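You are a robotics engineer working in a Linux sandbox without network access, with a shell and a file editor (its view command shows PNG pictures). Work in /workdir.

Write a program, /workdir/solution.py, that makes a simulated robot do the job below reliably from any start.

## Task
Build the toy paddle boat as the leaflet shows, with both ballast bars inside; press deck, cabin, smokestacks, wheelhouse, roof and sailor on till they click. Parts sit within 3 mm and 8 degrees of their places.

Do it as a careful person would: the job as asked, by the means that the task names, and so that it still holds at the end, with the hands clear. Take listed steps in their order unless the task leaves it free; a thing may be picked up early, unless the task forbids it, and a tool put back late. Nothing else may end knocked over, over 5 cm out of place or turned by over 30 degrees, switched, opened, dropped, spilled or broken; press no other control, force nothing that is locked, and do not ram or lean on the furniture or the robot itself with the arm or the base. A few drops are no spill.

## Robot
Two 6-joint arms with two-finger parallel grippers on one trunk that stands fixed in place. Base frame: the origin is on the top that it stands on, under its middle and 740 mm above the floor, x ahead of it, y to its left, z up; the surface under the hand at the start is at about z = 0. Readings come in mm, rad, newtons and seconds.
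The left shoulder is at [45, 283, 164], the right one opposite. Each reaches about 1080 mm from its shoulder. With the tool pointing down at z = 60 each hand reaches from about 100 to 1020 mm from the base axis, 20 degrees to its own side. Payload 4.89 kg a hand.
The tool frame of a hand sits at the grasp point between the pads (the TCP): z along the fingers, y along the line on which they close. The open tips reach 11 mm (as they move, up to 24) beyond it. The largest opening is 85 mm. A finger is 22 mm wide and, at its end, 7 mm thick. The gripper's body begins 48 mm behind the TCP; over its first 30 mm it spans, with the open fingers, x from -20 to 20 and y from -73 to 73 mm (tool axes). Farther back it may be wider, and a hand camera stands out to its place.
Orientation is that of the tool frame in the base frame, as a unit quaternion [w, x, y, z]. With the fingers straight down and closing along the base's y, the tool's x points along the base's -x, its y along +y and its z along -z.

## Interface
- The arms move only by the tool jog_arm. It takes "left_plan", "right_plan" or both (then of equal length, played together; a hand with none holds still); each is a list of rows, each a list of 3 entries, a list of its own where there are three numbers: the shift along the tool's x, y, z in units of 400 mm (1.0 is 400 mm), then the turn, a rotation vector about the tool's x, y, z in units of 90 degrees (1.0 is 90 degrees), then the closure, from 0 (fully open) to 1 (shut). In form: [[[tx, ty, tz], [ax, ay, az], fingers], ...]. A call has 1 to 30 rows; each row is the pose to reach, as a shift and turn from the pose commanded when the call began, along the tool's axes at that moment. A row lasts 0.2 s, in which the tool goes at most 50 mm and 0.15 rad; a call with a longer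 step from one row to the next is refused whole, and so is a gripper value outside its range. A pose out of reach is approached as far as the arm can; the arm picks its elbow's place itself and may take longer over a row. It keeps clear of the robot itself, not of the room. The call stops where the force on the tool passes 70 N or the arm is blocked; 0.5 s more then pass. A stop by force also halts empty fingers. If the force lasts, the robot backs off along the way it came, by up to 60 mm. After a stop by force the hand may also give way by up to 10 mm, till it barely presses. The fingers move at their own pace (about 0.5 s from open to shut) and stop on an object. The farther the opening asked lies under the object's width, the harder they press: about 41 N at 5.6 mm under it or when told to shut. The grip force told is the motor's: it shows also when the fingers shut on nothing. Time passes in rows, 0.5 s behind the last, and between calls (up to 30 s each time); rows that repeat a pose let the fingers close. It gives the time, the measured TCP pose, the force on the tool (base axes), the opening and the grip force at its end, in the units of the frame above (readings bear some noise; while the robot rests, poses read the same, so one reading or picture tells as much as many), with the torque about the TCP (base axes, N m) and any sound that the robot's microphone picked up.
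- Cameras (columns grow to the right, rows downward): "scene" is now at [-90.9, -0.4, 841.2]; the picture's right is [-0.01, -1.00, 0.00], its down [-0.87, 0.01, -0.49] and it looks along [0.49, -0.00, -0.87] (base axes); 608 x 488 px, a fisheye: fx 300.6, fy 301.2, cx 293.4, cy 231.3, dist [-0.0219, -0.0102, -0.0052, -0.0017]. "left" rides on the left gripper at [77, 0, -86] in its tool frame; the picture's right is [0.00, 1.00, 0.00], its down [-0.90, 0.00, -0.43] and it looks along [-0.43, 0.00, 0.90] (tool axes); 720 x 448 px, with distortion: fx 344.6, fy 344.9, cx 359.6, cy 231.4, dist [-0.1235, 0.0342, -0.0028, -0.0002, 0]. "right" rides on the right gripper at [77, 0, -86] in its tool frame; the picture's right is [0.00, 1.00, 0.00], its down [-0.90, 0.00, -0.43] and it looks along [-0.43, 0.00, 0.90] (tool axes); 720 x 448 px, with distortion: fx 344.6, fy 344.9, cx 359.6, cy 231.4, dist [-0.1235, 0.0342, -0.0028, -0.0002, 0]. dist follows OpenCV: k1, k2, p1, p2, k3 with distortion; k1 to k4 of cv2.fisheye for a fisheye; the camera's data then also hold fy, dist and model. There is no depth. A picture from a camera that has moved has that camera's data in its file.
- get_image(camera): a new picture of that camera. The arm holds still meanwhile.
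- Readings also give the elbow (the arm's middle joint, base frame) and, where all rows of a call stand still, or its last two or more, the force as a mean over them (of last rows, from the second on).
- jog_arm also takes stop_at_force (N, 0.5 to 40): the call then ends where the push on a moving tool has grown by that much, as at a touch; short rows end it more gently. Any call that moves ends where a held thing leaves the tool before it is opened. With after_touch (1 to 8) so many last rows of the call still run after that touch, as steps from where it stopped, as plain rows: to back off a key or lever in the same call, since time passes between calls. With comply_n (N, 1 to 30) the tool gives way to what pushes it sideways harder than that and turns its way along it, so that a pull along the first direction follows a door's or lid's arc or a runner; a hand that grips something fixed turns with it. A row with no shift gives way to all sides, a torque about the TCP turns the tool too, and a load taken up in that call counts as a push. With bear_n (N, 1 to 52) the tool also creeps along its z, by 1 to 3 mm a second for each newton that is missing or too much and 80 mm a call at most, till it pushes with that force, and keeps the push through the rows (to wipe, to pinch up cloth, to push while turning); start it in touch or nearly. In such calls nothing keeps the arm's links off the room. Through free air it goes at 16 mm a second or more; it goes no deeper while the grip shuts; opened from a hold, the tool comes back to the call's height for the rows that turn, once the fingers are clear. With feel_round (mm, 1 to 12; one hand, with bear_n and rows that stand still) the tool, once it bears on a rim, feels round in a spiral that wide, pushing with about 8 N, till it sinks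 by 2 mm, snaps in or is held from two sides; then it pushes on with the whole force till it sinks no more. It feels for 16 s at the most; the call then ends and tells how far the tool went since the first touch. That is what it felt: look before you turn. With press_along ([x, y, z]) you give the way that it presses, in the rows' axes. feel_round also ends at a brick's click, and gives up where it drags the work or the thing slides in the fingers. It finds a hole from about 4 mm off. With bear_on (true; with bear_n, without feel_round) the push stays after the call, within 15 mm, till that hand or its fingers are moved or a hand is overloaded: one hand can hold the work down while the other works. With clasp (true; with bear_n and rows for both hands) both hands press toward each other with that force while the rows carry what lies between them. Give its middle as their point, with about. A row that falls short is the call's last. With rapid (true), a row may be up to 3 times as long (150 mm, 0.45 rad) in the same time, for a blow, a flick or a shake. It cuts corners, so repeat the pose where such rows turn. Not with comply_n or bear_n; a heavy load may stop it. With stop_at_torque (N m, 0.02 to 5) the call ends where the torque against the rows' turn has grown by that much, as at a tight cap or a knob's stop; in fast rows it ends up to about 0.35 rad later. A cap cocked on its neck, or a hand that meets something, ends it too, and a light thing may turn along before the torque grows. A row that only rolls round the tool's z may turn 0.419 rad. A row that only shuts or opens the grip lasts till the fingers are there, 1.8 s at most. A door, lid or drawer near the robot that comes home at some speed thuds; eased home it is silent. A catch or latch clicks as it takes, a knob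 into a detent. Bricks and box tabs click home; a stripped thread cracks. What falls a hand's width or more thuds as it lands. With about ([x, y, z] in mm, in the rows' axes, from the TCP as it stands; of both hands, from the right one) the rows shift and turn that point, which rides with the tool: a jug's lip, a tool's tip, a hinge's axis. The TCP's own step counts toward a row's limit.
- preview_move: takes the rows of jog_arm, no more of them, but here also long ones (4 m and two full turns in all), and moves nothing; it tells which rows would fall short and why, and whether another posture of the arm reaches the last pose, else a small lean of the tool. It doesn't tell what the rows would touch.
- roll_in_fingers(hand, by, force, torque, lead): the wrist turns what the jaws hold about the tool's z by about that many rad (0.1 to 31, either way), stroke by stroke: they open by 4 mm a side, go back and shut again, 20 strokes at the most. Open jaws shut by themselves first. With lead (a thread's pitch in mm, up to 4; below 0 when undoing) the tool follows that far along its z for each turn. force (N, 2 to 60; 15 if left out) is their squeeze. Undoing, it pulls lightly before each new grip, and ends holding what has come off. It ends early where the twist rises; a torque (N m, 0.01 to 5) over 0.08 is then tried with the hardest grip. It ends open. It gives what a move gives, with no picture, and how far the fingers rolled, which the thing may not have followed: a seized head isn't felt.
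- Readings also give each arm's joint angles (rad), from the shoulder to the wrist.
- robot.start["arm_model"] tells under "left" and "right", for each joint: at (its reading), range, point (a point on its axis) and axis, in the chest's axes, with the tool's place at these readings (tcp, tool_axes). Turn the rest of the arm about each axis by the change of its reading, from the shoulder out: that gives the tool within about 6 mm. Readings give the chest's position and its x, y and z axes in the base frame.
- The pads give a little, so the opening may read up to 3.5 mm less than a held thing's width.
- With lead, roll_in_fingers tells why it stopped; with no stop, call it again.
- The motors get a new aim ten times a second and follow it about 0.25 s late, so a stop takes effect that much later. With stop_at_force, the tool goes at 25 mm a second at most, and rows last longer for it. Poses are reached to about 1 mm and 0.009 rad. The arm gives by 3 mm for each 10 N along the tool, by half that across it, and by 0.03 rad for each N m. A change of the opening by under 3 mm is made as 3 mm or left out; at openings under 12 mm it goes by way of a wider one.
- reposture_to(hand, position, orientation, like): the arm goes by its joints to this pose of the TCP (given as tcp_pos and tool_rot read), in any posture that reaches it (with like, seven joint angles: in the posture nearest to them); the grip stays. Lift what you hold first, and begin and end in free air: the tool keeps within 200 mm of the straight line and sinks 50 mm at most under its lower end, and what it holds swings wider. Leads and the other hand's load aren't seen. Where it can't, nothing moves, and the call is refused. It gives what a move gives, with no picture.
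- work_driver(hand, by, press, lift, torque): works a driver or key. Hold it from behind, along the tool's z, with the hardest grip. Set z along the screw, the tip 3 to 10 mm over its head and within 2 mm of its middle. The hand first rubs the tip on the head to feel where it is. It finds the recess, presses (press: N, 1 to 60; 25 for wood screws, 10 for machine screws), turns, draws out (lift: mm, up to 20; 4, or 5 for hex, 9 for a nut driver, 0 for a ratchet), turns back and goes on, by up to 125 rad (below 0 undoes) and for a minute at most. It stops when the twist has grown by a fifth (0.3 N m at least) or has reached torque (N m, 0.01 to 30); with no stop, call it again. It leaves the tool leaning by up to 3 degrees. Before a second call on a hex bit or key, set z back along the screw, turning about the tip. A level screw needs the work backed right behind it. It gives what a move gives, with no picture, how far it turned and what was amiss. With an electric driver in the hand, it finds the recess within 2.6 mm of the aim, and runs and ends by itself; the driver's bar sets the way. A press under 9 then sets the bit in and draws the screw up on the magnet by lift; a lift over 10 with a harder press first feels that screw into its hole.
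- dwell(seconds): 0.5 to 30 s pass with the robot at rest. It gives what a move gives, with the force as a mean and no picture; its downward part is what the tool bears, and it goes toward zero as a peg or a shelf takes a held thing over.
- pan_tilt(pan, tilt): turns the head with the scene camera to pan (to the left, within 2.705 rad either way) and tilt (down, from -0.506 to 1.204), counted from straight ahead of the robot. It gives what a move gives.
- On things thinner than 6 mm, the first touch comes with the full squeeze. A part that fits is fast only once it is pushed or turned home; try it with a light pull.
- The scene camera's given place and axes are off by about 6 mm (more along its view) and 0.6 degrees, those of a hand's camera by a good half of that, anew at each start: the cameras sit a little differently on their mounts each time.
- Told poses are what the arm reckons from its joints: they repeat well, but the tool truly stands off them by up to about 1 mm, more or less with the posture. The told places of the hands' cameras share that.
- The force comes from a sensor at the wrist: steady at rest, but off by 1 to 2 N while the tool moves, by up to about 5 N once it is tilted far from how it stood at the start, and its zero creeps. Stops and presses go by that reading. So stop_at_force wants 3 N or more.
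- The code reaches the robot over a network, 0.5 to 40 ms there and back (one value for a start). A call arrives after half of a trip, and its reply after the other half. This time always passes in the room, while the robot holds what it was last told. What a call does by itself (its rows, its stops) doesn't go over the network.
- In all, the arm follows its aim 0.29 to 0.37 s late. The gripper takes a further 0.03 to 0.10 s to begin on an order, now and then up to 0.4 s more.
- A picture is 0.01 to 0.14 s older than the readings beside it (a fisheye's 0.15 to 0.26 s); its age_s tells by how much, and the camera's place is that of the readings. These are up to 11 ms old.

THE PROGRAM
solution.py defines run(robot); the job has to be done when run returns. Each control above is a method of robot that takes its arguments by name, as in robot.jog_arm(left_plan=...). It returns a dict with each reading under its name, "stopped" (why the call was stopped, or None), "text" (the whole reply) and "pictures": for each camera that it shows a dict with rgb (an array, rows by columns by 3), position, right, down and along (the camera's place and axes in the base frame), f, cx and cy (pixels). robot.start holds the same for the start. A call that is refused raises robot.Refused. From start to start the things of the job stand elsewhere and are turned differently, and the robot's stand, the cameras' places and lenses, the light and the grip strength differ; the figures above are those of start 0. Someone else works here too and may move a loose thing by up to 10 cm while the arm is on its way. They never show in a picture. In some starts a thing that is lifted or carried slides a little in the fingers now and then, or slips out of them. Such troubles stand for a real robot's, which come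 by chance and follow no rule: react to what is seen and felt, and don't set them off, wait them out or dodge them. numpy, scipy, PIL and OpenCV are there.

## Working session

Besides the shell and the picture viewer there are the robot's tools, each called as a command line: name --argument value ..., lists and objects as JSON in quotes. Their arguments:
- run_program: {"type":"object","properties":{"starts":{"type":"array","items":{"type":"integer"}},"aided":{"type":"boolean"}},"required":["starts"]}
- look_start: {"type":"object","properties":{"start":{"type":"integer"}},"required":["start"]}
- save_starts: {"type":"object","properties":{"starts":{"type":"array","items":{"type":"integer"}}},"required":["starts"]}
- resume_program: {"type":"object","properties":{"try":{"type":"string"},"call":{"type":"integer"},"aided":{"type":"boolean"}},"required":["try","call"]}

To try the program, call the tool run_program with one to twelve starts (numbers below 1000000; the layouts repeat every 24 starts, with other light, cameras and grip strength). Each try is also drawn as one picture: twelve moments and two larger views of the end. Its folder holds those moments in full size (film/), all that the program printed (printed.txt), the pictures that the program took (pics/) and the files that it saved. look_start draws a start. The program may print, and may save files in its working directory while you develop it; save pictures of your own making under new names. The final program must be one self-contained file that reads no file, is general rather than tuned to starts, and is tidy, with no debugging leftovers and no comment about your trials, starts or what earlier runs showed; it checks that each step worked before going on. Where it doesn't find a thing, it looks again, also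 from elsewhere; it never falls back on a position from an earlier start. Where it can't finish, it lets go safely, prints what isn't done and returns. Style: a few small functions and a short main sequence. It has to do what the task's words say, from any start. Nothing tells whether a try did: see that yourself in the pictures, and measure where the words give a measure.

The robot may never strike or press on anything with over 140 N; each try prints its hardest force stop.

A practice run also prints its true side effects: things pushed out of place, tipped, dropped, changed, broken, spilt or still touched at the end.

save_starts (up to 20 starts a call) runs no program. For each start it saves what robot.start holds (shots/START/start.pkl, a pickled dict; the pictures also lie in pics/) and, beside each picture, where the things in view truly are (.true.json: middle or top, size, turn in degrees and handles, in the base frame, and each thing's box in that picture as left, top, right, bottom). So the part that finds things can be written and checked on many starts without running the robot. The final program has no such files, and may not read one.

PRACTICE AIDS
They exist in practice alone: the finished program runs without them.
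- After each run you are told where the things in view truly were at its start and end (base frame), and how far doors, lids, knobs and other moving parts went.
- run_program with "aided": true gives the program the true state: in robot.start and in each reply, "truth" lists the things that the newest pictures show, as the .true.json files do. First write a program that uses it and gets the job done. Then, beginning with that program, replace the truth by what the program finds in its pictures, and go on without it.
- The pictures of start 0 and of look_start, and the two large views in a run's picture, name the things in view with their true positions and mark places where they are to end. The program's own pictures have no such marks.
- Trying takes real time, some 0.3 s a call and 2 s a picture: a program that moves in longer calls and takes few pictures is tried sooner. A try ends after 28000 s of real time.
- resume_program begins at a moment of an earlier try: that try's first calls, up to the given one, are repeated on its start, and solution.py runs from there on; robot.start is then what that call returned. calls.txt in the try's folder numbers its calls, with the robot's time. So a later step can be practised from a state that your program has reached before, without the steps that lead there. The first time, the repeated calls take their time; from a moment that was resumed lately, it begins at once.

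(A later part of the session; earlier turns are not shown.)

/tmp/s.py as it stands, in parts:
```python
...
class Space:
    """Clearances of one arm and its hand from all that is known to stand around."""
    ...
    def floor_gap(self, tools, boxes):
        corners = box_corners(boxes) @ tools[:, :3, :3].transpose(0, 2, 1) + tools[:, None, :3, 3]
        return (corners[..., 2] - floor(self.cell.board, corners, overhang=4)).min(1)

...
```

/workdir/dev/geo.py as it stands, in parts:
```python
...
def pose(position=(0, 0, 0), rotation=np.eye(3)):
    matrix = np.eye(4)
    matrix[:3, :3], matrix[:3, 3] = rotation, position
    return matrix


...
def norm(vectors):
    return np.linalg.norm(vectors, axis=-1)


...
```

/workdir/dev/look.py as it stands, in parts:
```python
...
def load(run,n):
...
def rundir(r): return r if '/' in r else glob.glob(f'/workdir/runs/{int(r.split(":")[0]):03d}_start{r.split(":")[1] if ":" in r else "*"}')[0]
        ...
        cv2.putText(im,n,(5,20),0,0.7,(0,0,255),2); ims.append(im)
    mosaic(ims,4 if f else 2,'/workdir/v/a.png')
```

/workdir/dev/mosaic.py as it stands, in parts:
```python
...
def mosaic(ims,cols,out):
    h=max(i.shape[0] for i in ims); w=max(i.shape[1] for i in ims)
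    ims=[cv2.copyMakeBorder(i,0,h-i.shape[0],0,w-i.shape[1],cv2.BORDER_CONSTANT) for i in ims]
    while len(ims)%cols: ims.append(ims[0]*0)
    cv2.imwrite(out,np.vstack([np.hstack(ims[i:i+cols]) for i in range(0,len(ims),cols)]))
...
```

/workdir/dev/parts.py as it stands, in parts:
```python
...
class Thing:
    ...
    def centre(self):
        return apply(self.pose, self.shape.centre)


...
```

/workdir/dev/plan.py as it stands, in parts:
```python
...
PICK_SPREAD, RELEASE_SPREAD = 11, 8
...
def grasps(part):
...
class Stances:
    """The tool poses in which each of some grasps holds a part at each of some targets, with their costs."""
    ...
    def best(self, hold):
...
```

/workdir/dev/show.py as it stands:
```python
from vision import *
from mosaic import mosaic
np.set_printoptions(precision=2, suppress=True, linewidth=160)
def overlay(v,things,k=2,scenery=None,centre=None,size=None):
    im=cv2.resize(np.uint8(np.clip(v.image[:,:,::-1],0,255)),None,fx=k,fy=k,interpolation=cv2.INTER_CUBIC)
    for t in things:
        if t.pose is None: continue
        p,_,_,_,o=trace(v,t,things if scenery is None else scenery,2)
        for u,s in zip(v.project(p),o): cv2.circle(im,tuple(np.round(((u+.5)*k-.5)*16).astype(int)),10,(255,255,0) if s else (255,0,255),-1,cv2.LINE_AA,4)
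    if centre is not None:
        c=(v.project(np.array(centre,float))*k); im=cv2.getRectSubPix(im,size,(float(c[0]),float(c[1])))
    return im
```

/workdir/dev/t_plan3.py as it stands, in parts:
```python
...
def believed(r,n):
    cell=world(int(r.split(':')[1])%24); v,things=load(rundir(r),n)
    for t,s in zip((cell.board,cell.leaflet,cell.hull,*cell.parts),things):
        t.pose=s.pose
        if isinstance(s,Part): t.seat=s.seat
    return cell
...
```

run_program --starts '[3,5,12,22]' --aided true

```text
start 3: the program ran to its end; ended at 1774 s after 794 calls; force stops 0; side effects: none; picture: runs/023_start3/film.png
truly, at the start (base frame, mm): steel ballast bar middle [640.0, -262.0, 16.0], turned 168.0 degrees; steel ballast bar middle [627.0, -297.0, 16.0], turned 7.0 degrees; paddle wheel middle [660.0, -380.0, 28.0], turned 90.0 degrees; toy life ring middle [646.0, -149.0, 14.0], turned 36.0 degrees; boat mast middle [685.0, -65.0, 42.0], turned 90.0 degrees; boat deck middle [515.0, -329.0, 22.0], turned 90.0 degrees; boat cabin middle [575.0, 214.0, 27.0], turned -177.0 degrees; boat smokestack middle [709.0, -119.0, 17.0], turned 164.0 degrees; boat smokestack middle [688.0, 180.0, 17.0], turned -78.0 degrees; boat wheelhouse middle [664.0, 51.0, 25.0], turned -84.0 degrees; wheelhouse roof middle [747.0, 208.0, 12.0], turned 162.0 degrees; toy sailor middle [757.0, -51.0, 12.0], turned -61.0 degrees; paddle boat work board middle [600.0, -110.0, 13.0], turned 90.0 degrees; paddle boat hull middle [560.0, -89.0, 25.0], turned 90.0 degrees; paddle boat leaflet middle [325.0, -112.0, 133.0], turned 87.0 degrees
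truly, at the end (base frame, mm): paddle wheel middle [562.0, -189.0, 33.0], turned 90.0 degrees; toy life ring middle [561.0, -37.0, 50.0], turned 62.0 degrees; boat mast middle [561.0, -7.0, 78.0], turned 140.0 degrees; boat deck middle [561.0, -66.0, 49.0], turned 90.0 degrees; boat cabin middle [561.0, -93.0, 63.0], turned 90.0 degrees; boat smokestack middle [572.0, -115.0, 93.0], turned -72.0 degrees; boat smokestack middle [549.0, -115.0, 93.0], turned -147.0 degrees; boat wheelhouse middle [561.0, -74.0, 89.0], turned 0.0 degrees; wheelhouse roof middle [561.0, -74.0, 103.0], turned 90.0 degrees; toy sailor middle [561.0, -144.0, 64.0], turned -111.0 degrees
Setback: the ballast bar has been moved.
Setback: the paddle wheel slipped out of the fingers.
Setback: the deck slipped out of the fingers.
Setback: the cabin slipped out of the fingers.
Setback: the cabin has been moved.
Setback: the cabin has been moved.
Setback: the wheelhouse slipped out of the fingers.
Setback: the sailor slipped out of the fingers.
Setback: the mast slipped out of the fingers.

start 5: the program ran to its end; ended at 1861 s after 813 calls; force stops 0; side effects: none; picture: runs/023_start5/film.png
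truly, at the start (base frame, mm): steel ballast bar middle [260.0, -117.0, 16.0], turned 83.0 degrees; steel ballast bar middle [228.0, -81.0, 16.0], turned 47.0 degrees; paddle wheel middle [198.0, -170.0, 28.0], turned 45.0 degrees; toy life ring middle [324.0, -78.0, 14.0], turned -136.0 degrees; boat mast middle [438.0, 35.0, 42.0], turned 45.0 degrees; boat deck middle [94.0, -79.0, 22.0], turned 55.0 degrees; boat cabin middle [604.0, 262.0, 27.0], turned -109.0 degrees; boat smokestack middle [506.0, 112.0, 17.0], turned -121.0 degrees; boat smokestack middle [523.0, 288.0, 17.0], turned 117.0 degrees; boat wheelhouse middle [575.0, 81.0, 22.0], turned -105.0 degrees; wheelhouse roof middle [579.0, 338.0, 5.0], turned -125.0 degrees; toy sailor middle [456.0, 105.0, 18.0], turned -114.0 degrees; paddle boat hull middle [333.0, 107.0, 25.0], turned 45.0 degrees; paddle boat leaflet middle [168.0, 260.0, 133.0], turned 49.0 degrees; paddle boat work board middle [346.0, 64.0, 13.0], turned 45.0 degrees
truly, at the end (base frame, mm): steel ballast bar middle [315.0, 89.0, 20.0], turned 45.0 degrees; steel ballast bar middle [357.0, 132.0, 20.0], turned 44.0 degrees; paddle wheel middle [265.0, 39.0, 33.0], turned 45.0 degrees; toy life ring middle [372.0, 146.0, 50.0], turned -156.0 degrees; boat mast middle [370.0, 289.0, 12.0], turned -161.0 degrees; boat deck middle [351.0, 125.0, 49.0], turned 45.0 degrees; boat cabin middle [332.0, 106.0, 63.0], turned 45.0 degrees; boat smokestack middle [309.0, 99.0, 93.0], turned -28.0 degrees; boat smokestack middle [325.0, 83.0, 93.0], turned -9.0 degrees; boat wheelhouse middle [346.0, 120.0, 89.0], turned -45.0 degrees; wheelhouse roof middle [346.0, 120.0, 103.0], turned -135.0 degrees; toy sailor middle [296.0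, 70.0, 64.0], turned 2.0 degrees
Setback: the ballast bar slipped out of the fingers.
Setback: the paddle wheel slipped out of the fingers.
Setback: the smokestack slipped out of the fingers.
Setback: the roof slipped out of the fingers.
Setback: the sailor slipped out of the fingers.
Setback: the mast slipped out of the fingers.
Setback: the top of the mast is not where it was seen.
Setback: the top of the mast is not where it was seen.
Setback: the top of the mast is not where it was seen.
Not done: the mast is not in its place.

start 12: the program ran to its end; ended at 1067 s after 478 calls; force stops 0; side effects: none; picture: runs/023_start12/film.png
truly, at the start (base frame, mm): steel ballast bar middle [223.0, -175.0, 16.0], turned -173.0 degrees; steel ballast bar middle [163.0, -120.0, 16.0], turned 93.0 degrees; paddle wheel middle [127.0, -241.0, 28.0], turned 45.0 degrees; toy life ring middle [324.0, -61.0, 14.0], turned 63.0 degrees; boat mast middle [368.0, -35.0, 42.0], turned 45.0 degrees; boat deck middle [61.0, -102.0, 22.0], turned 45.0 degrees; boat cabin middle [500.0, 161.0, 27.0], turned -90.0 degrees; boat smokestack middle [337.0, 24.0, 17.0], turned 129.0 degrees; boat smokestack middle [333.0, 288.0, 8.0], turned 11.0 degrees; boat wheelhouse middle [444.0, 113.0, 25.0], turned 138.0 degrees; wheelhouse roof middle [584.0, 234.0, 5.0], turned 118.0 degrees; toy sailor middle [462.0, -41.0, 8.0], turned -61.0 degrees; paddle boat leaflet middle [151.0, 244.0, 133.0], turned 52.0 degrees; paddle boat hull middle [263.0, 36.0, 25.0], turned 45.0 degrees; paddle boat work board middle [276.0, -7.0, 13.0], turned 45.0 degrees
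truly, at the end (base frame, mm): steel ballast bar middle [287.0, 59.0, 20.0], turned -135.0 degrees; steel ballast bar middle [244.0, 17.0, 20.0], turned 45.0 degrees; paddle wheel middle [194.0, -36.0, 33.0], turned 45.0 degrees; toy life ring middle [324.0, -61.0, 14.0], turned 63.0 degrees; boat mast middle [368.0, -35.0, 42.0], turned 45.0 degrees; boat deck middle [279.0, 53.0, 49.0], turned 45.0 degrees; boat cabin middle [243.0, -152.0, 27.0], turned 180.0 degrees; boat smokestack middle [334.0, 27.0, 17.0], turned 131.0 degrees; boat smokestack middle [333.0, 288.0, 8.0], turned 11.0 degrees; boat wheelhouse middle [444.0, 113.0, 25.0], turned 138.0 degrees; wheelhouse roof middle [584.0, 234.0, 5.0], turned 118.0 degrees; toy sailor middle [462.0, -41.0, 8.0], turned -61.0 degrees
Setback: the ballast bar slipped out of the fingers.
Setback: the deck slipped out of the fingers.
Setback: the cabin slipped out of the fingers.
Setback: the cabin met something on its way down.
Setback: the cabin met something on its way down.
Setback: the cabin met something on its way down.
Setback: the cabin met something on its way down.
Not done: the cabin is not in its place.
Not done: the smokestack is not in its place.
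Not done: the smokestack is not in its place.
Not done: the wheelhouse is not in its place.
Not done: the roof is not in its place.
Not done: the life ring is not in its place.
Not done: the sailor is not in its place.
Not done: the mast is not in its place.

start 22: the program ran to its end; ended at 1855 s after 744 calls; force stops 0; side effects: none; picture: runs/023_start22/film.png
truly, at the start (base frame, mm): steel ballast bar middle [381.0, -18.0, 16.0], turned 162.0 degrees; steel ballast bar middle [400.0, -78.0, 16.0], turned -151.0 degrees; paddle wheel middle [523.0, -156.0, 28.0], turned 135.0 degrees; toy life ring middle [340.0, 46.0, 14.0], turned 87.0 degrees; boat mast middle [318.0, 85.0, 42.0], turned 135.0 degrees; boat deck middle [385.0, -222.0, 22.0], turned 135.0 degrees; boat cabin middle [21.0, 158.0, 27.0], turned -34.0 degrees; boat smokestack middle [278.0, 228.0, 12.0], turned 92.0 degrees; boat smokestack middle [85.0, 103.0, 17.0], turned 38.0 degrees; boat wheelhouse middle [358.0, 136.0, 22.0], turned 86.0 degrees; wheelhouse roof middle [139.0, 215.0, 14.0], turned -124.0 degrees; toy sailor middle [264.0, 65.0, 18.0], turned 100.0 degrees; paddle boat hull middle [246.0, -20.0, 25.0], turned 135.0 degrees; paddle boat work board middle [290.0, -7.0, 13.0], turned 135.0 degrees; paddle boat leaflet middle [160.0, -244.0, 133.0], turned 134.0 degrees
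truly, at the end (base frame, mm): paddle wheel middle [318.0, -95.0, 33.0], turned 135.0 degrees; toy life ring middle [283.0, 47.0, 14.0], turned -150.0 degrees; boat mast middle [318.0, 85.0, 42.0], turned 135.0 degrees; boat deck middle [232.0, -7.0, 49.0], turned 135.0 degrees; boat cabin middle [251.0, -26.0, 63.0], turned 135.0 degrees; boat smokestack middle [275.0, -33.0, 93.0], turned 37.0 degrees; boat smokestack middle [259.0, -49.0, 93.0], turned 145.0 degrees; boat wheelhouse middle [238.0, -12.0, 89.0], turned 136.0 degrees; wheelhouse roof middle [238.0, -12.0, 103.0], turned -46.0 degrees; toy sailor middle [304.0, 70.0, 17.0], turned -137.0 degrees
Setback: the ballast bar slipped out of the fingers.
Setback: the smokestack slipped out of the fingers.
Setback: the roof slipped out of the fingers.
Setback: the life ring slipped out of the fingers.
Setback: the top of the life ring is not where it was seen.
Setback: the top of the life ring is not where it was seen.
Setback: the top of the life ring is not where it was seen.
Not done: the life ring is not in its place.
Not done: the sailor is not in its place.
Not done: the mast is not in its place.
```

```bash
cd /workdir; dev/sum 23; for s in 5 12 22; do echo == $s; dev/lg 23:$s | tail -n 42 | cut -c1-150 | grep -v "  boat\|seated"; done
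```

```text
12: DROP:ballast bar <ballast bar slipped out of the fingers> 0.2 -0.4 0.1 DROP:deck <deck slipped out of the fingers> tumble 1.5 DROP:cabin <cabin slipped out of the fingers> -0.7 <cabin met something on its way down> 9.1 findboat70 <cabin met something on its way down> 8.1 findboat69 <cabin met something on its way down> 8.1 findboat71 <cabin met something on its way down> 7.8 findboat69 

22: -0.0 DROP:ballast bar <ballast bar slipped out of the fingers> -0.3 0.0 findboat46 2.1 1.7 0.4 1.0 DROP:smokestack <smokestack slipped out of the fingers> 1.3 1.4 DROP:roof <roof slipped out of the fingers> tumble 1.3 DROP:life ring <life ring slipped out of the fingers> shoved life ring [22. 0. 0.] shoved life ring [20.33 -8.42 0. ] tumble <top of the life ring is not where it was seen> tumble shoved life ring [20.33 -8.42 0. ] tumble shoved life ring [ 15.56 -15.56 0. ] tumble <top of the life ring is not where it was seen> shoved life ring [20.33 -8.42 0. ] tumble <top of the life ring is not where it was seen> tumble shoved life ring [22. 0. 0.] 

3: -0.0 <ballast bar has been moved> 0.0 DROP:paddle wheel <paddle wheel slipped out of the fingers> -0.1 DROP:deck <deck slipped out of the fingers> tumble 0.2 DROP:cabin <cabin slipped out of the fingers> tumble 0.2 0.1 <cabin has been moved> <cabin has been moved> 1.6 0.2 1.3 1.9 DROP:wheelhouse <wheelhouse slipped out of the fingers> 0.6 1.5 -0.1 DROP:sailor <sailor slipped out of the fingers> 0.2 0.0 DROP:mast <mast slipped out of the fingers> 0.5 

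5: DROP:ballast bar <ballast bar slipped out of the fingers> 0.0 -0.4 DROP:paddle wheel <paddle wheel slipped out of the fingers> 0.4 1.4 1.7 0.3 0.7 DROP:smokestack <smokestack slipped out of the fingers> 0.2 1.5 1.4 <roof slipped out of the fingers> 1.5 0.1 DROP:sailor <sailor slipped out of the fingers> 0.1 DROP:mast <mast slipped out of the fingers> tumble shoved mast [22. 0. 0.] shoved mast [-20.33 -8.42 0. ] shoved mast [15.56 15.56 0. ] shoved mast [-8.42 20.33 0. ] shoved mast [20.33 8.42 0. ] <top of the mast is not where it was seen> <top of the mast is not where it was seen> <top of the mast is not where it was seen> shoved mast [-8.42 20.33 0. ] 

== 5
#677 P138 P139 search mast 0.77 ERR [-0.3 -1.3 -0.2]
#683 examine mast 0.73 ERR [-0.2 -0.7 -0.7] seat None
#683 plan mast inf inf
#689 touch -3.3
#690 shoved mast [15.56 15.56 0. ]
#698 P142 P143 search mast 0.78 ERR [ 0.1 -1.4 3.4]
#704 examine mast 0.76 ERR [ 0.2 -1.3 0.1] seat None
#704 plan mast inf inf
#709 touch -1.5
#710 shoved mast [-8.42 20.33 0. ]
#718 P146 P147 search mast 0.85 ERR [ 0.1 -0.4 0.2]
#725 examine mast 0.75 ERR [ 0.2 -0.5 -1. ] seat None
#725 plan mast inf inf
#730 touch -2.2
#731 shoved mast [20.33 8.42 0. ]
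#739 P150 P151 search mast 0.89 ERR [-0.4 -1.1 -0.2]
#746 examine mast 0.78 ERR [-0.4 -0.9 0.3] seat None
#746 plan mast inf inf
#751 touch -3.9
#751 SETBACK the top of the mast is not where it was seen
#758 P154 P155 search mast 0.83 ERR [-0.2 -1.7 -1.4]
#765 examine mast 0.81 ERR [-0.3 -0.7 -0.2] seat None
#765 plan mast inf inf
#770 touch -3.8
#770 SETBACK the top of the mast is not where it was seen
#777 P158 P159 search mast 0.86 ERR [-0. -0.9 -0.1]
#784 examine mast 0.82 ERR [-0.4 -0.8 -0.1] seat None
#784 plan mast inf inf
#789 touch -3.5
#789 SETBACK the top of the mast is not where it was seen
#796 P162 P163 search mast 0.8 ERR [-0.3 -1.2 0.7]
#803 examine mast 0.79 ERR [-0.2 -1.1 0.4] seat None
#803 plan mast inf inf
#808 touch -2.5
#809 shoved mast [-8.42 20.33 0. ]
== 12
#350 P77 hover cabin [0.57 0.97 0.88] [ 0.14 -0.33 0.11] ERR [-0. 0.1 7.8] yaw 0.2
#353 closed [-0.71 0.11 -0.24] 46.1
#357 P78 grip cabin [ 0.46 0.09 -0.03 0.09 0. ] [0.26 0.12 0.12] ERR [-0.2 -0.1 7.5] yaw 0.3
#360 SETBACK the cabin met something on its way down
#364 P79 grip cabin [ 0.47 -0.01 0.04 0.09 -0.01] [-0.01 0.12 -0.07] ERR [ 0.1 -0.1 8.1] yaw -0.1
#368 P80 grip cabin [ 0.5 -0.05 0.01 0.08 -0.05] [ 0.05 -0.02 -0.02] ERR [0.2 0.1 8.3] yaw 0.1
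#371 down [0.26 0.32 8.11]
#378 examine cabin 0.55 ERR [0.1 0.3 7.9] yaw -0.0 seat None
#384 P83 P84 find boat 0.6983485253355263
#391 examine cabin 0.57 ERR [0.3 0.3 7.6] yaw -179.9 seat None
#391 plan cabin 9.6 9.6
#394 P87 hover cabin [0.58 0.88 0.88] [0. 0.08 0.17] ERR [0.3 0.4 7.8] yaw -179.9
#397 closed [ 0.69 -0.52 -0.63] 46.1
#401 P88 grip cabin [0.48 0.09 0.04 0.09 0.01] [0.1 0.15 0.02] ERR [ 0.3 -0.3 7.9] yaw 179.4
#404 SETBACK the cabin met something on its way down
#407 P89 grip cabin [ 0.44 0.01 -0. 0.06 -0.03] [-0.04 -0.03 -0.05] ERR [-0.3 0.1 8.3] yaw 179.9
#411 P90 grip cabin [ 0.5 0.02 0.03 0.08 -0. ] [ 0.01 0. -0.02] ERR [-0.2 0.4 7.8] yaw 179.4
#414 down [-0.21 -0.57 8.1 ]
#421 examine cabin 0.57 ERR [ 0.3 -0.3 7.7] yaw 180.0 seat None
#429 P93 P94 find boat 0.7142263758972195
#436 examine cabin 0.58 ERR [ 0.2 -0.5 7.8] yaw 179.9 seat None
#436 plan cabin 16.8 16.8
#439 P97 hover cabin [0.55 0.82 0.9 ] [0.07 0.06 0.12] ERR [ 0.2 -0.5 7.9] yaw -180.0
#442 closed [-0.3 0.11 -0.43] 74.1
#446 P98 grip cabin [ 0.43 0.01 -0.03 0.09 -0.02] [0.11 0.3 0.06] ERR [ 0.2 -0.3 8. ] yaw 180.0
#448 SETBACK the cabin met something on its way down
#451 P99 grip cabin [ 0.44 -0.05 -0.03 -0. -0.01] [-0.03 -0.17 -0.06] ERR [ 0.1 -0.1 7.9] yaw 179.9
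#457 P100 grip cabin [ 0.46 0.06 -0.04 0.05 -0.05] [-0.01 0.06 -0.02] ERR [ 0.3 -0.1 8. ] yaw -179.7
#460 down [-0.23 -0.18 7.88]
#467 examine cabin 0.56 ERR [0.5 0. 7.6] yaw 179.6 seat None
#474 P103 P104 find boat 0.6972391493439658
== 22
#590 plan life ring inf inf
#595 touch 0.8
#596 shoved life ring [20.33 -8.42 0. ]
#604 P127 P128 search life ring 0.55 ERR [ 0.5 -0.1 2.8]
#622 P131 P132 before tumble 0.51 ERR [ 0.1 -0.3 -0.3]
#622 examine life ring 0.51 ERR [ 0.3 -0.4 -0.5] seat None
#622 plan life ring inf inf
#627 touch 1.0
#628 shoved life ring [ 15.56 -15.56 0. ]
#635 P133 P134 search life ring 0.67 ERR [ 0.2 -0.5 -0.5]
#656 P137 P138 before tumble 0.49 ERR [ 0.1 -0.2 -0.1]
#656 examine life ring 0.48 ERR [0.9 0.1 2.7] seat None
#656 plan life ring inf inf
#661 touch -4.5
#661 SETBACK the top of the life ring is not where it was seen
#668 P139 P140 search life ring 0.45 ERR [ 0.5 -0.6 0.3]
#677 examine life ring 0.56 ERR [ 0.3 -0.4 -0.5] seat None
#677 plan life ring inf inf
#682 touch 1.1
#683 shoved life ring [20.33 -8.42 0. ]
#690 P143 P144 search life ring 0.64 ERR [ 0.5 -0.4 -0.3]
#707 P147 P148 before tumble 0.5 ERR [0.9 0.1 2.9]
#707 examine life ring 0.5 ERR [0.9 0. 2.5] seat None
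#707 plan life ring inf inf
#712 touch -4.1
#712 SETBACK the top of the life ring is not where it was seen
#718 P149 P150 search life ring 0.51 ERR [ 0.5 -0.2 0.5]
#734 P153 P154 before tumble 0.5 ERR [ 0.2 -0.3 -0.3]
#734 examine life ring 0.52 ERR [ 0.2 -0.3 -0.5] seat None
#734 plan life ring inf inf
#739 touch 1.1
#740 shoved life ring [22. 0. 0.]
```

```bash
cd /workdir && grep -B3 "^shoved" runs/023_start22/log.txt | cut -c1-210 | head -12; dev/lg 23:22 | grep -A14 "DROP life" | cut -c1-150; dev/lg 23:12 | grep -A16 "DROP cabin" | cut -c1-150; cat dev/t_plan3.py
```

```text
    #526 [1217s] jog_arm l11 {'stop_at_force': 4} t=1131 [289.7  41.2  57. ] F=[-0.6  0.1  0.5] w=0.0 g=28.4 stopped in row 6 (left hand): the force on the tool changed by as much as was asked; the commanded po
touch 2.6
    #527 [1221s] jog_arm l8 {'stop_at_force': 12} t=1133 [311.5  40.8  53.6] F=[-1.  -0.1  0.2] w=0.0 g=28.2 
shoved life ring [22.  0.  0.]
--
    #544 [1282s] jog_arm l12 {'stop_at_force': 4} t=1187 [289.5  55.6  53.9] F=[-0.5 -0.3  0.5] w=0.0 g=27.9 stopped in row 10 (left hand): the force on the tool changed by as much as was asked; the commanded p
touch -0.0
    #545 [1285s] jog_arm l8 {'stop_at_force': 12} t=1190 [309.3  47.9  50.5] F=[-0.7 -0.1  0.3] w=0.0 g=28.1 
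shoved life ring [20.33 -8.42  0.  ]
--
    #595 [1513s] jog_arm l13 {'stop_at_force': 4} t=1382 [288.5  49.   41.7] F=[-0.4 -0.5  0.5] w=0.0 g=24.8 stopped in row 10 (left hand): the force on the tool changed by as much as was asked; the commanded p
touch 0.8
#508 DROP life ring [250.47 23.61 131.2 ]
#510 SETBACK the life ring slipped out of the fingers
#516 P107 P108 search life ring 0.87 ERR [0.1 0.1 0.2]
#522 P109 P110  boat [-0.13 0.34 -0.08 0.16 0.05 -0.09] [0.76 0.93 0.26] [0.76 0.5 ] ERR [-0.2 -0.7 0.4] yaw 0.1
#522 seated 0 0.84
#522 examine life ring 0.84 ERR [-0.4 0.1 0.7] seat None
#522 plan life ring inf inf
#526 touch 2.6
#527 shoved life ring [22. 0. 0.]
#534 P111 P112 search life ring 0.78 ERR [-0.4 -0.1 -0.2]
#540 P113 P114  boat [ 0.08 -0.13 -0.2 -0.05 0.08 0.09] [0.76 0.96 0.21] ERR [-0.2 -0.5 0.3] yaw 0.2
#540 seated 0 0.77
#540 examine life ring 0.77 ERR [-0.5 -0.3 0.1] seat None
#540 plan life ring inf inf
#544 touch -0.0
#256 DROP cabin [277.05 41.68 101.76]
#258 SETBACK the cabin slipped out of the fingers
#264 P58 P59 search cabin 0.78 ERR [ 0.7 -0.4 0.2] yaw -0.4
#270 P60 P61  boat [ 1.17 0.29 -0.3 0. -0.04 -0.01] [0.67 0.98 0.47] ERR [-0.2 0.7 -0.1] yaw 0.1
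#270 seated 0 0.74
#270 examine cabin 0.74 ERR [-3.8 8. -1. ] yaw -0.2 seat None
#270 plan cabin inf 44.9
#273 P62 hover cabin [0.54 0.89 0.86] [-0.14 -0.42 0.24] ERR [-3.9 7.6 -0.8] yaw -0.2
#276 closed [-0.08 -0.08 0.53] 74.1
#282 P63 grip cabin [ 0.27 0.13 0.1 0.02 -0.06] [ 0.31 -0.19 0.16] ERR [ 8. -4.6 -0.9] yaw -0.2
#286 P64 grip cabin [ 0.45 0.21 0.16 0.05 -0.08] [ 0.38 -0.1 0.18] ERR [ 7.1 -4.4 -1.5] yaw -0.4
#289 down [-0.85 -0.22 -0.7 ]
#298 P65 P66 seated 0 0.51
#298 examine cabin 0.51 ERR [ 6.5 -3.7 -0. ] yaw 0.1 seat None
#298 plan cabin 24.6 24.6
#301 P67 hover cabin [0.26 0.39 0.89] [ 0.33 -0.06 -0.21] ERR [ 6.8 -3.7 -0.2] yaw 0.8
#304 closed [ 0.02 -0.6 -0.22] 74.1
"""t_plan3.py RUN:START picture partindex: plan from a believed world"""
from t_plan import *
from look import load,rundir
import job,plan
plan.log=lambda *a:print(*a)
def believed(r,n):
    cell=world(int(r.split(':')[1])%24); v,things=load(rundir(r),n)
    for t,s in zip((cell.board,cell.leaflet,cell.hull,*cell.parts),things):
        t.pose=s.pose
        if isinstance(s,Part): t.seat=s.seat
    return cell
if __name__=='__main__':
    cell=believed(sys.argv[1],int(sys.argv[2])); p=cell.parts[int(sys.argv[3])]
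    print([(q.name,q.seat) for q in cell.parts]); print(inv(cell.hull.pose)@p.pose)
    for hop in range(3):
        t0=time.time(); (arm,w,tool),base,targets=plan_transfer(cell,p); print(arm.name,w,base.name,angle(tool[:3,2],-Z),time.time()-t0)
        c2,t2=Stances(Space(cell,arm,[p]),[Grasp(inv(p.pose)@tool,w)],targets,RELEASE_SPREAD).best(0)
        p.pose=t2@inv(tool)@p.pose; print(inv(cell.hull.pose)@p.pose)
        if base is cell.hull: break
```

```bash
cd /workdir/dev && python - <<'E'
from look import *
ims=[]
for r,n,k,z in (('23:22',131,9,2),('23:22',132,9,2),('23:12',75,4,2),('23:12',76,4,2),('23:5',140,11,2),('23:5',141,11,2),('23:5',164,11,1),('23:22',149,10,1)):
    v,things=load(rundir(r),n); known=[t for t in things if t.pose is not None]; t=things[3+k]
    im=overlay(v,[x for x in known[3:] if norm(x.centre()-t.centre())<70],z,known,t.centre(),(450,400)); cv2.putText(im,f'{r} {n}',(5,20),0,0.7,(0,0,255),2); ims.append(im)
mosaic(ims,4,'/workdir/v/a.png')
E
```

```text
(no output)
```

View /workdir/v/a.png

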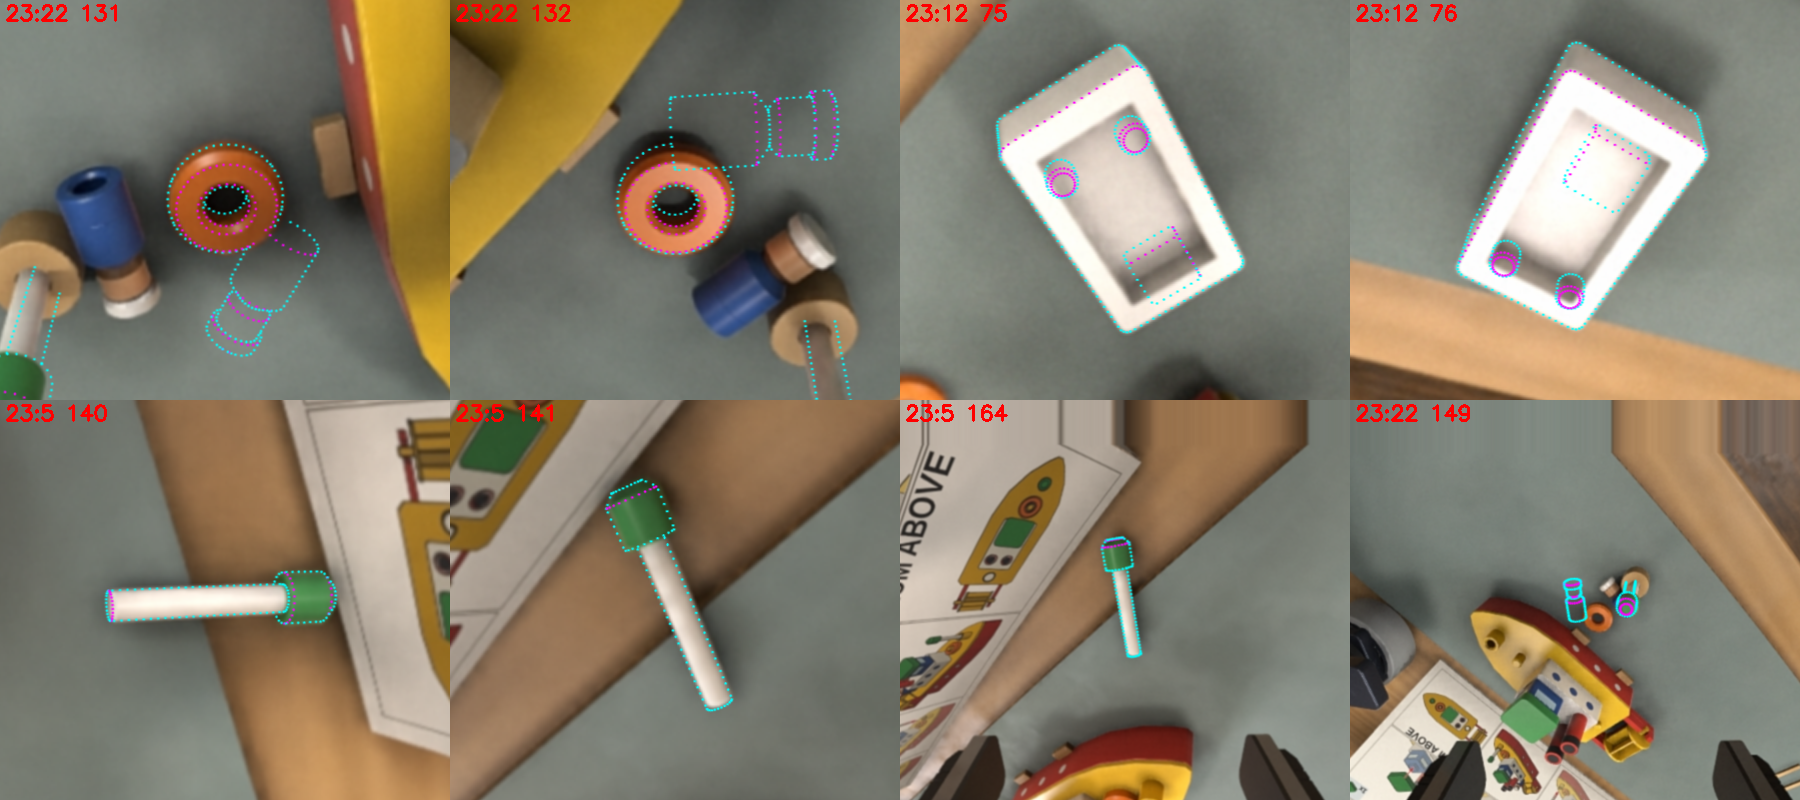

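```bash
cd /workdir/dev && cat t_plan.py | head -30; sed -n 60,127p arm.py; cat > t_why.py <<'E'
from t_plan3 import *
cell=believed(sys.argv[1],int(sys.argv[2])); p=cell.parts[int(sys.argv[3])]; cell.leaflet_margin=18
print(p.centre(),p.pose[2,:3],[round(norm(q.centre()-p.centre())) for q in cell.parts if q.pose is not None])
holds=grasps(p)
for arm in cell.arms:
    sp=Space(cell,arm,[p]); S=Stances(sp,holds,p.pose@p.likenesses,PICK_SPREAD)
    T=S.tools; lean=np.degrees(np.arccos(np.clip(-T[...,2,2],-1,1))); cant=np.degrees(np.arcsin(np.clip(abs(T[...,2,1]),0,1)))
    ok=(lean<65)&(cant<35); fl=np.array([sp.floor_gap(t,b) for t,b in zip(T,S.boxes)])
    print(arm.name,'ori',ok.sum(),'floor',(ok&(fl>0.8)).sum(),'arm',np.isfinite(S.costs).sum(),'hand',sum(np.isfinite(S.best(k)[0]) for k in range(len(holds))))
E
OMP_NUM_THREADS=1 python t_why.py 23:5 142 11;OMP_NUM_THREADS=1 python t_why.py 23:22 111 9; ./lg 23:5 | grep -A12 "DROP mast" | cut -c1-120
```

```text
from plan import *
from reach import truth as TR
import pickle,sys,time,json
np.set_printoptions(precision=1, suppress=True, linewidth=200)
KEY={'ballast bar':'bar','paddle wheel':'paddle wheel','deck':'deck','cabin':'cabin','smokestack':'smokestack','wheelhouse':'boat wheelhouse','roof':'roof','life ring':'ring','sailor':'sailor','mast':'mast'}
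class Fake:
    def __init__(s,n): s.start=pickle.load(open(f'/workdir/shots/{n}/start.pkl','rb'))
def world(n):
    cell=Cell(Fake(n)); T=TR(n); cell.leaflet_margin=18
    g=lambda k:[t for t in T if k in t['name']]
    h=g('hull')[0]; cell.hull.pose=shift(*h['centre'][:2],9)@turn(Z,h['yaw'])@shift(21.3); cell.board.pose=cell.hull.pose@inv(HULL_ON_BOARD)
    l=g('leaflet')[0]; cell.leaflet.pose=shift(*l['centre'][:2])@turn(Z,l['yaw'])
    for a in cell.arms:
        q=a.angles(); q=np.array([q[0],-0.55,1.3,0.75,np.pi/2,q[5]]); a.berth=a.tool(q)[0]; a.calibrated=True
    used=[]
    for p in cell.parts:
        c=[t for t in g(KEY[p.name]) if t not in used]
        if not c: continue
        t=c[0]; used.append(t)
        yaw=t['yaw']+(90 if p.shape is BAR else 0)
        if p.shape in (STACK,SAILOR): yaw=np.random.uniform(0,360)
        R=turn(Z,yaw)@pose(rotation=p.rests[0][:3,:3])
        P=pose(t['centre'])@R@pose(-p.shape.centre)
        pts=apply(P,p.shape.cloud); p.pose=shift(z=(floor(cell.board,pts)-pts[:,2]).max())@P
    return cell
if __name__=='__main__':
  for n in map(int,sys.argv[1:]):
    np.random.seed(n); cell=world(n); line=''; t0=time.time()
    for p in cell.parts:
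        if p.pose is None: line+=f' {p.name[-5:]}:?'; continue
        elbow = self.base + UPPER_ARM * (np.sin(q[1]) * forward + np.cos(q[1]) * Z)
        wrist = elbow + FOREARM * (np.sin(q[1] + q[2]) * forward + np.cos(q[1] + q[2]) * Z)
        link = np.cos(q[1] + q[2] - q[3]) * forward - np.sin(q[1] + q[2] - q[3]) * Z
        z = np.cos(q[4]) * inward + self.side * np.sin(q[4]) * np.cross(link, inward)
        x = -np.cos(q[5]) * link + self.side * np.sin(q[5]) * np.cross(z, link)
        tool = np.tile(np.eye(4), (len(z), 1, 1))
        tool[:, :3] = np.stack([x, np.cross(z, x), z, wrist + SIDESTEP * inward + WRIST * link + HAND * z], 2)
        return inward, elbow, wrist, link, tool

    def tool(self, q):
        return self.frames(q)[-1]

    def joints(self, tools, roll=None):
        """Joint angles for tool poses, or for their places and z axes with the wrist at `roll`; NaN if out of reach."""
        tools = np.reshape(tools, (-1, 4, 4))
        x, z = tools[:, :3, 0], tools[:, :3, 2]
        centre = tools[:, :3, 3] - HAND * z - self.base
        with np.errstate(invalid="ignore"):
            bearing = np.arctan2(centre[:, 1], centre[:, 0]) + self.side * np.arcsin(SIDESTEP / norm(centre[:, :2]))
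            forward = np.cos(bearing)[:, None] * X + np.sin(bearing)[:, None] * Y
            across = np.cross(Z, forward)
            link = unit(np.cross(z, across))
            out, up = ((centre - WRIST * link) * forward).sum(1), (centre - WRIST * link)[:, 2]
            elbow = np.arccos((out ** 2 + up ** 2 - UPPER_ARM ** 2 - FOREARM ** 2) / (2 * UPPER_ARM * FOREARM))
            lean = np.arctan2(out, up) - np.arctan2(FOREARM * np.sin(elbow), UPPER_ARM + FOREARM * np.cos(elbow))
            pitch = lean + elbow + np.arctan2(link[:, 2], (link * forward).sum(1))
            swing = np.arccos(np.clip(-self.side * (z * across).sum(1), -1, 1))
            if roll is None:
                roll = np.arctan2(self.side * (x * np.cross(z, link)).sum(1), -(x * link).sum(1))
            q = np.c_[-self.side * bearing, lean, elbow, pitch, swing, roll + 0 * swing]
            q[~(self.room(q) > 0)] = np.nan
        return q

    def room(self, q):
        """Distance (rad) to the nearest joint limit or straightened joint."""
        spare = np.minimum(q - self.limits[:, 0], self.limits[:, 1] - q).min(-1) - 0.03
        return np.minimum(spare, np.minimum(q[..., 2] - 0.2, 1.2 - abs(q[..., 4] - np.pi / 2)))

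    def spheres(self, q):
        """Centres of the spheres (see RADII) that cover the arm down to the knuckles."""
        inward, elbow, wrist, link, tool = self.frames(q)
        base, (x, y, z, tcp) = self.base + 0 * elbow, tool[:, :3].transpose(2, 0, 1)
        centre = tcp - HAND * z
        chain = (beads(base - 100 * Z, base + 20 * Z, 3) + beads(base + 38 * inward, base + 158 * inward, 4)
                 + beads(base + 138 * inward, elbow + 138 * inward, 11) + beads(elbow + 20 * inward, elbow + 150 * inward, 4)
                 + beads(elbow + 7 * inward, wrist + 7 * inward, 11) + beads(wrist - 13 * inward, wrist + 127 * inward, 5)
                 + beads(centre - 120 * link, centre, 4) + beads(centre - 22 * z, tcp - 100 * z, 5)
                 + [tcp - 100 * z + 82 * x, tcp - 100 * z - 40 * x]
                 + [tcp - d * z + s * y for d in (75, 45) for s in (-50, 50)] + beads(tcp - 60 * z, tcp - 25 * z, 2))
        return np.stack(chain, 1)

    def self_gap(self, spheres):
        return np.minimum(*(sphere_gap(spheres[:, a], self.RADII[a], spheres[:, b], self.RADII[b])
                            for a, b in ((self.ROOT, slice(33, None)), (self.MIDDLE, self.TOOL))))


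def leaflet_gap(leaflet, points):
    """Distance to the leaning sheet, the props behind it and its base plate."""
    x, y, z = np.moveaxis(apply(inv(leaflet), points), -1, 0)
    ahead, up = -0.863 * (y + 96) + 0.505 * z, 0.505 * (y + 96) + 0.863 * z
    sheet = [abs(x) - 210, abs(ahead) - 2, up - 306]
    props = [abs(x) - 150, ahead, 0.97 * (y - 97) + 0.24 * z]
    plate = [abs(x) - 210, abs(y) - 97, z - 3]
    return np.min([norm(np.maximum(np.stack(faces, -1), 0)) for faces in (sheet, props, plate)], 0)


POLE = np.array([15 * Z, 65 * Z, *beads(108 * Z + 55 * X, 108 * Z - 90 * X, 6), *beads(130 * Z, 850 * Z - 110 * X, 19)])
POLE_RADII = np.repeat([58.0, 45, 40, 80], [1, 1, 24, 1])
#622 DROP mast [401.9 140.07 146.3 ]
#624 SETBACK the mast slipped out of the fingers
#631 P128 P129 search mast 0.85 ERR [-0.1 -0.9 -0.9]
#638 P130 P131  boat [-0.25 0.36 0.05 -0. -0.02 0.07] [0.76 0.93 0.22] ERR [0.2 0. 0.1] yaw -0.0
#644 P132 P133 before tumble 0.84 ERR [-0.6 -0.4 -0.5]
#644 seated 0 0.78
#644 examine mast 0.78 ERR [-0.6 -0.4 -0.2] seat None
#644 plan mast inf inf
#648 touch 1.4
#649 shoved mast [22. 0. 0.]
#656 P134 P135 search mast 0.72 ERR [ 2.3 0.8 -3.8]
#663 P136 P137 seated 0 0.74
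#663 examine mast 0.74 ERR [-0.3 -0.5 -0.5] seat NoneTraceback (most recent call last):
  File "/workdir/dev/t_why.py", line 3, in <module>
    print(p.centre(),p.pose[2,:3],[round(norm(q.centre()-p.centre())) for q in cell.parts if q.pose is not None])
          ~~~~~~~~^^
  File "/workdir/dev/parts.py", line 78, in centre
    return apply(self.pose, self.shape.centre)
  File "/workdir/dev/geo.py", line 42, in apply
    return np.asarray(points, float) @ matrix[:3, :3].T + matrix[:3, 3]
                                       ~~~~~~^^^^^^^^
TypeError: 'NoneType' object is not subscriptable
Traceback (most recent call last):
  File "/workdir/dev/t_why.py", line 3, in <module>
    print(p.centre(),p.pose[2,:3],[round(norm(q.centre()-p.centre())) for q in cell.parts if q.pose is not None])
          ~~~~~~~~^^
  File "/workdir/dev/parts.py", line 78, in centre
    return apply(self.pose, self.shape.centre)
  File "/workdir/dev/geo.py", line 42, in apply
    return np.asarray(points, float) @ matrix[:3, :3].T + matrix[:3, 3]
                                       ~~~~~~^^^^^^^^
TypeError: 'NoneType' object is not subscriptable
```

```bash
cd /workdir/dev && export OMP_NUM_THREADS=1; for a in "23:5 132 11" "23:5 136 11" "23:5 140 11" "23:22 109 9" "23:22 113 9"; do echo $a; python t_why.py $a; done; python - <<'E'
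from look import *
ims=[]
for r,n,k,z in (('23:22',109,9,2),('23:22',110,9,2),('23:5',132,11,2),('23:5',133,11,2)):
    v,things=load(rundir(r),n); known=[t for t in things if t.pose is not None]; t=things[3+k]
    im=overlay(v,[t],z,known,t.centre(),(450,400)); cv2.putText(im,f'{r} {n}',(5,20),0,0.7,(0,0,255),2); ims.append(im)
mosaic(ims,4,'/workdir/v/a.png')
E
```

```text
23:5 132 11
[390.36 118.61  50.54] [-0.25  0.96  0.08] [87, 47, 151, 40, 61, 87, 95, 59, 69, 33, 107, 0]
left ori 218 floor 214 arm 75 hand 0
right ori 218 floor 214 arm 194 hand 0
23:5 136 11
[363.31 288.83   8.19] [ 0.    1.   -0.05] [206, 158, 271, 169, 194, 227, 216, 189, 195, 150, 236, 0]
left ori 238 floor 10 arm 0 hand 0
right ori 238 floor 10 arm 1 hand 1
23:5 140 11
[357.7  282.73  11.8 ] [-0.03  0.99 -0.15] [199, 152, 263, 162, 186, 219, 208, 181, 188, 143, 228, 0]
left ori 220 floor 16 arm 0 hand 0
right ori 220 floor 16 arm 3 hand 3
23:22 109 9
[291.14  39.09  21.16] [0.48 0.56 0.68] [76, 85, 136, 80, 87, 119, 104, 100, 111, 0, 39, 56]
left ori 438 floor 109 arm 109 hand 6
right ori 438 floor 109 arm 84 hand 6
23:22 113 9
[283.6   48.95  19.79] [0.56 0.01 0.83] [76, 93, 147, 81, 93, 126, 111, 103, 113, 0, 26, 53]
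left ori 706 floor 97 arm 97 hand 0
right ori 706 floor 97 arm 86 hand 0
```

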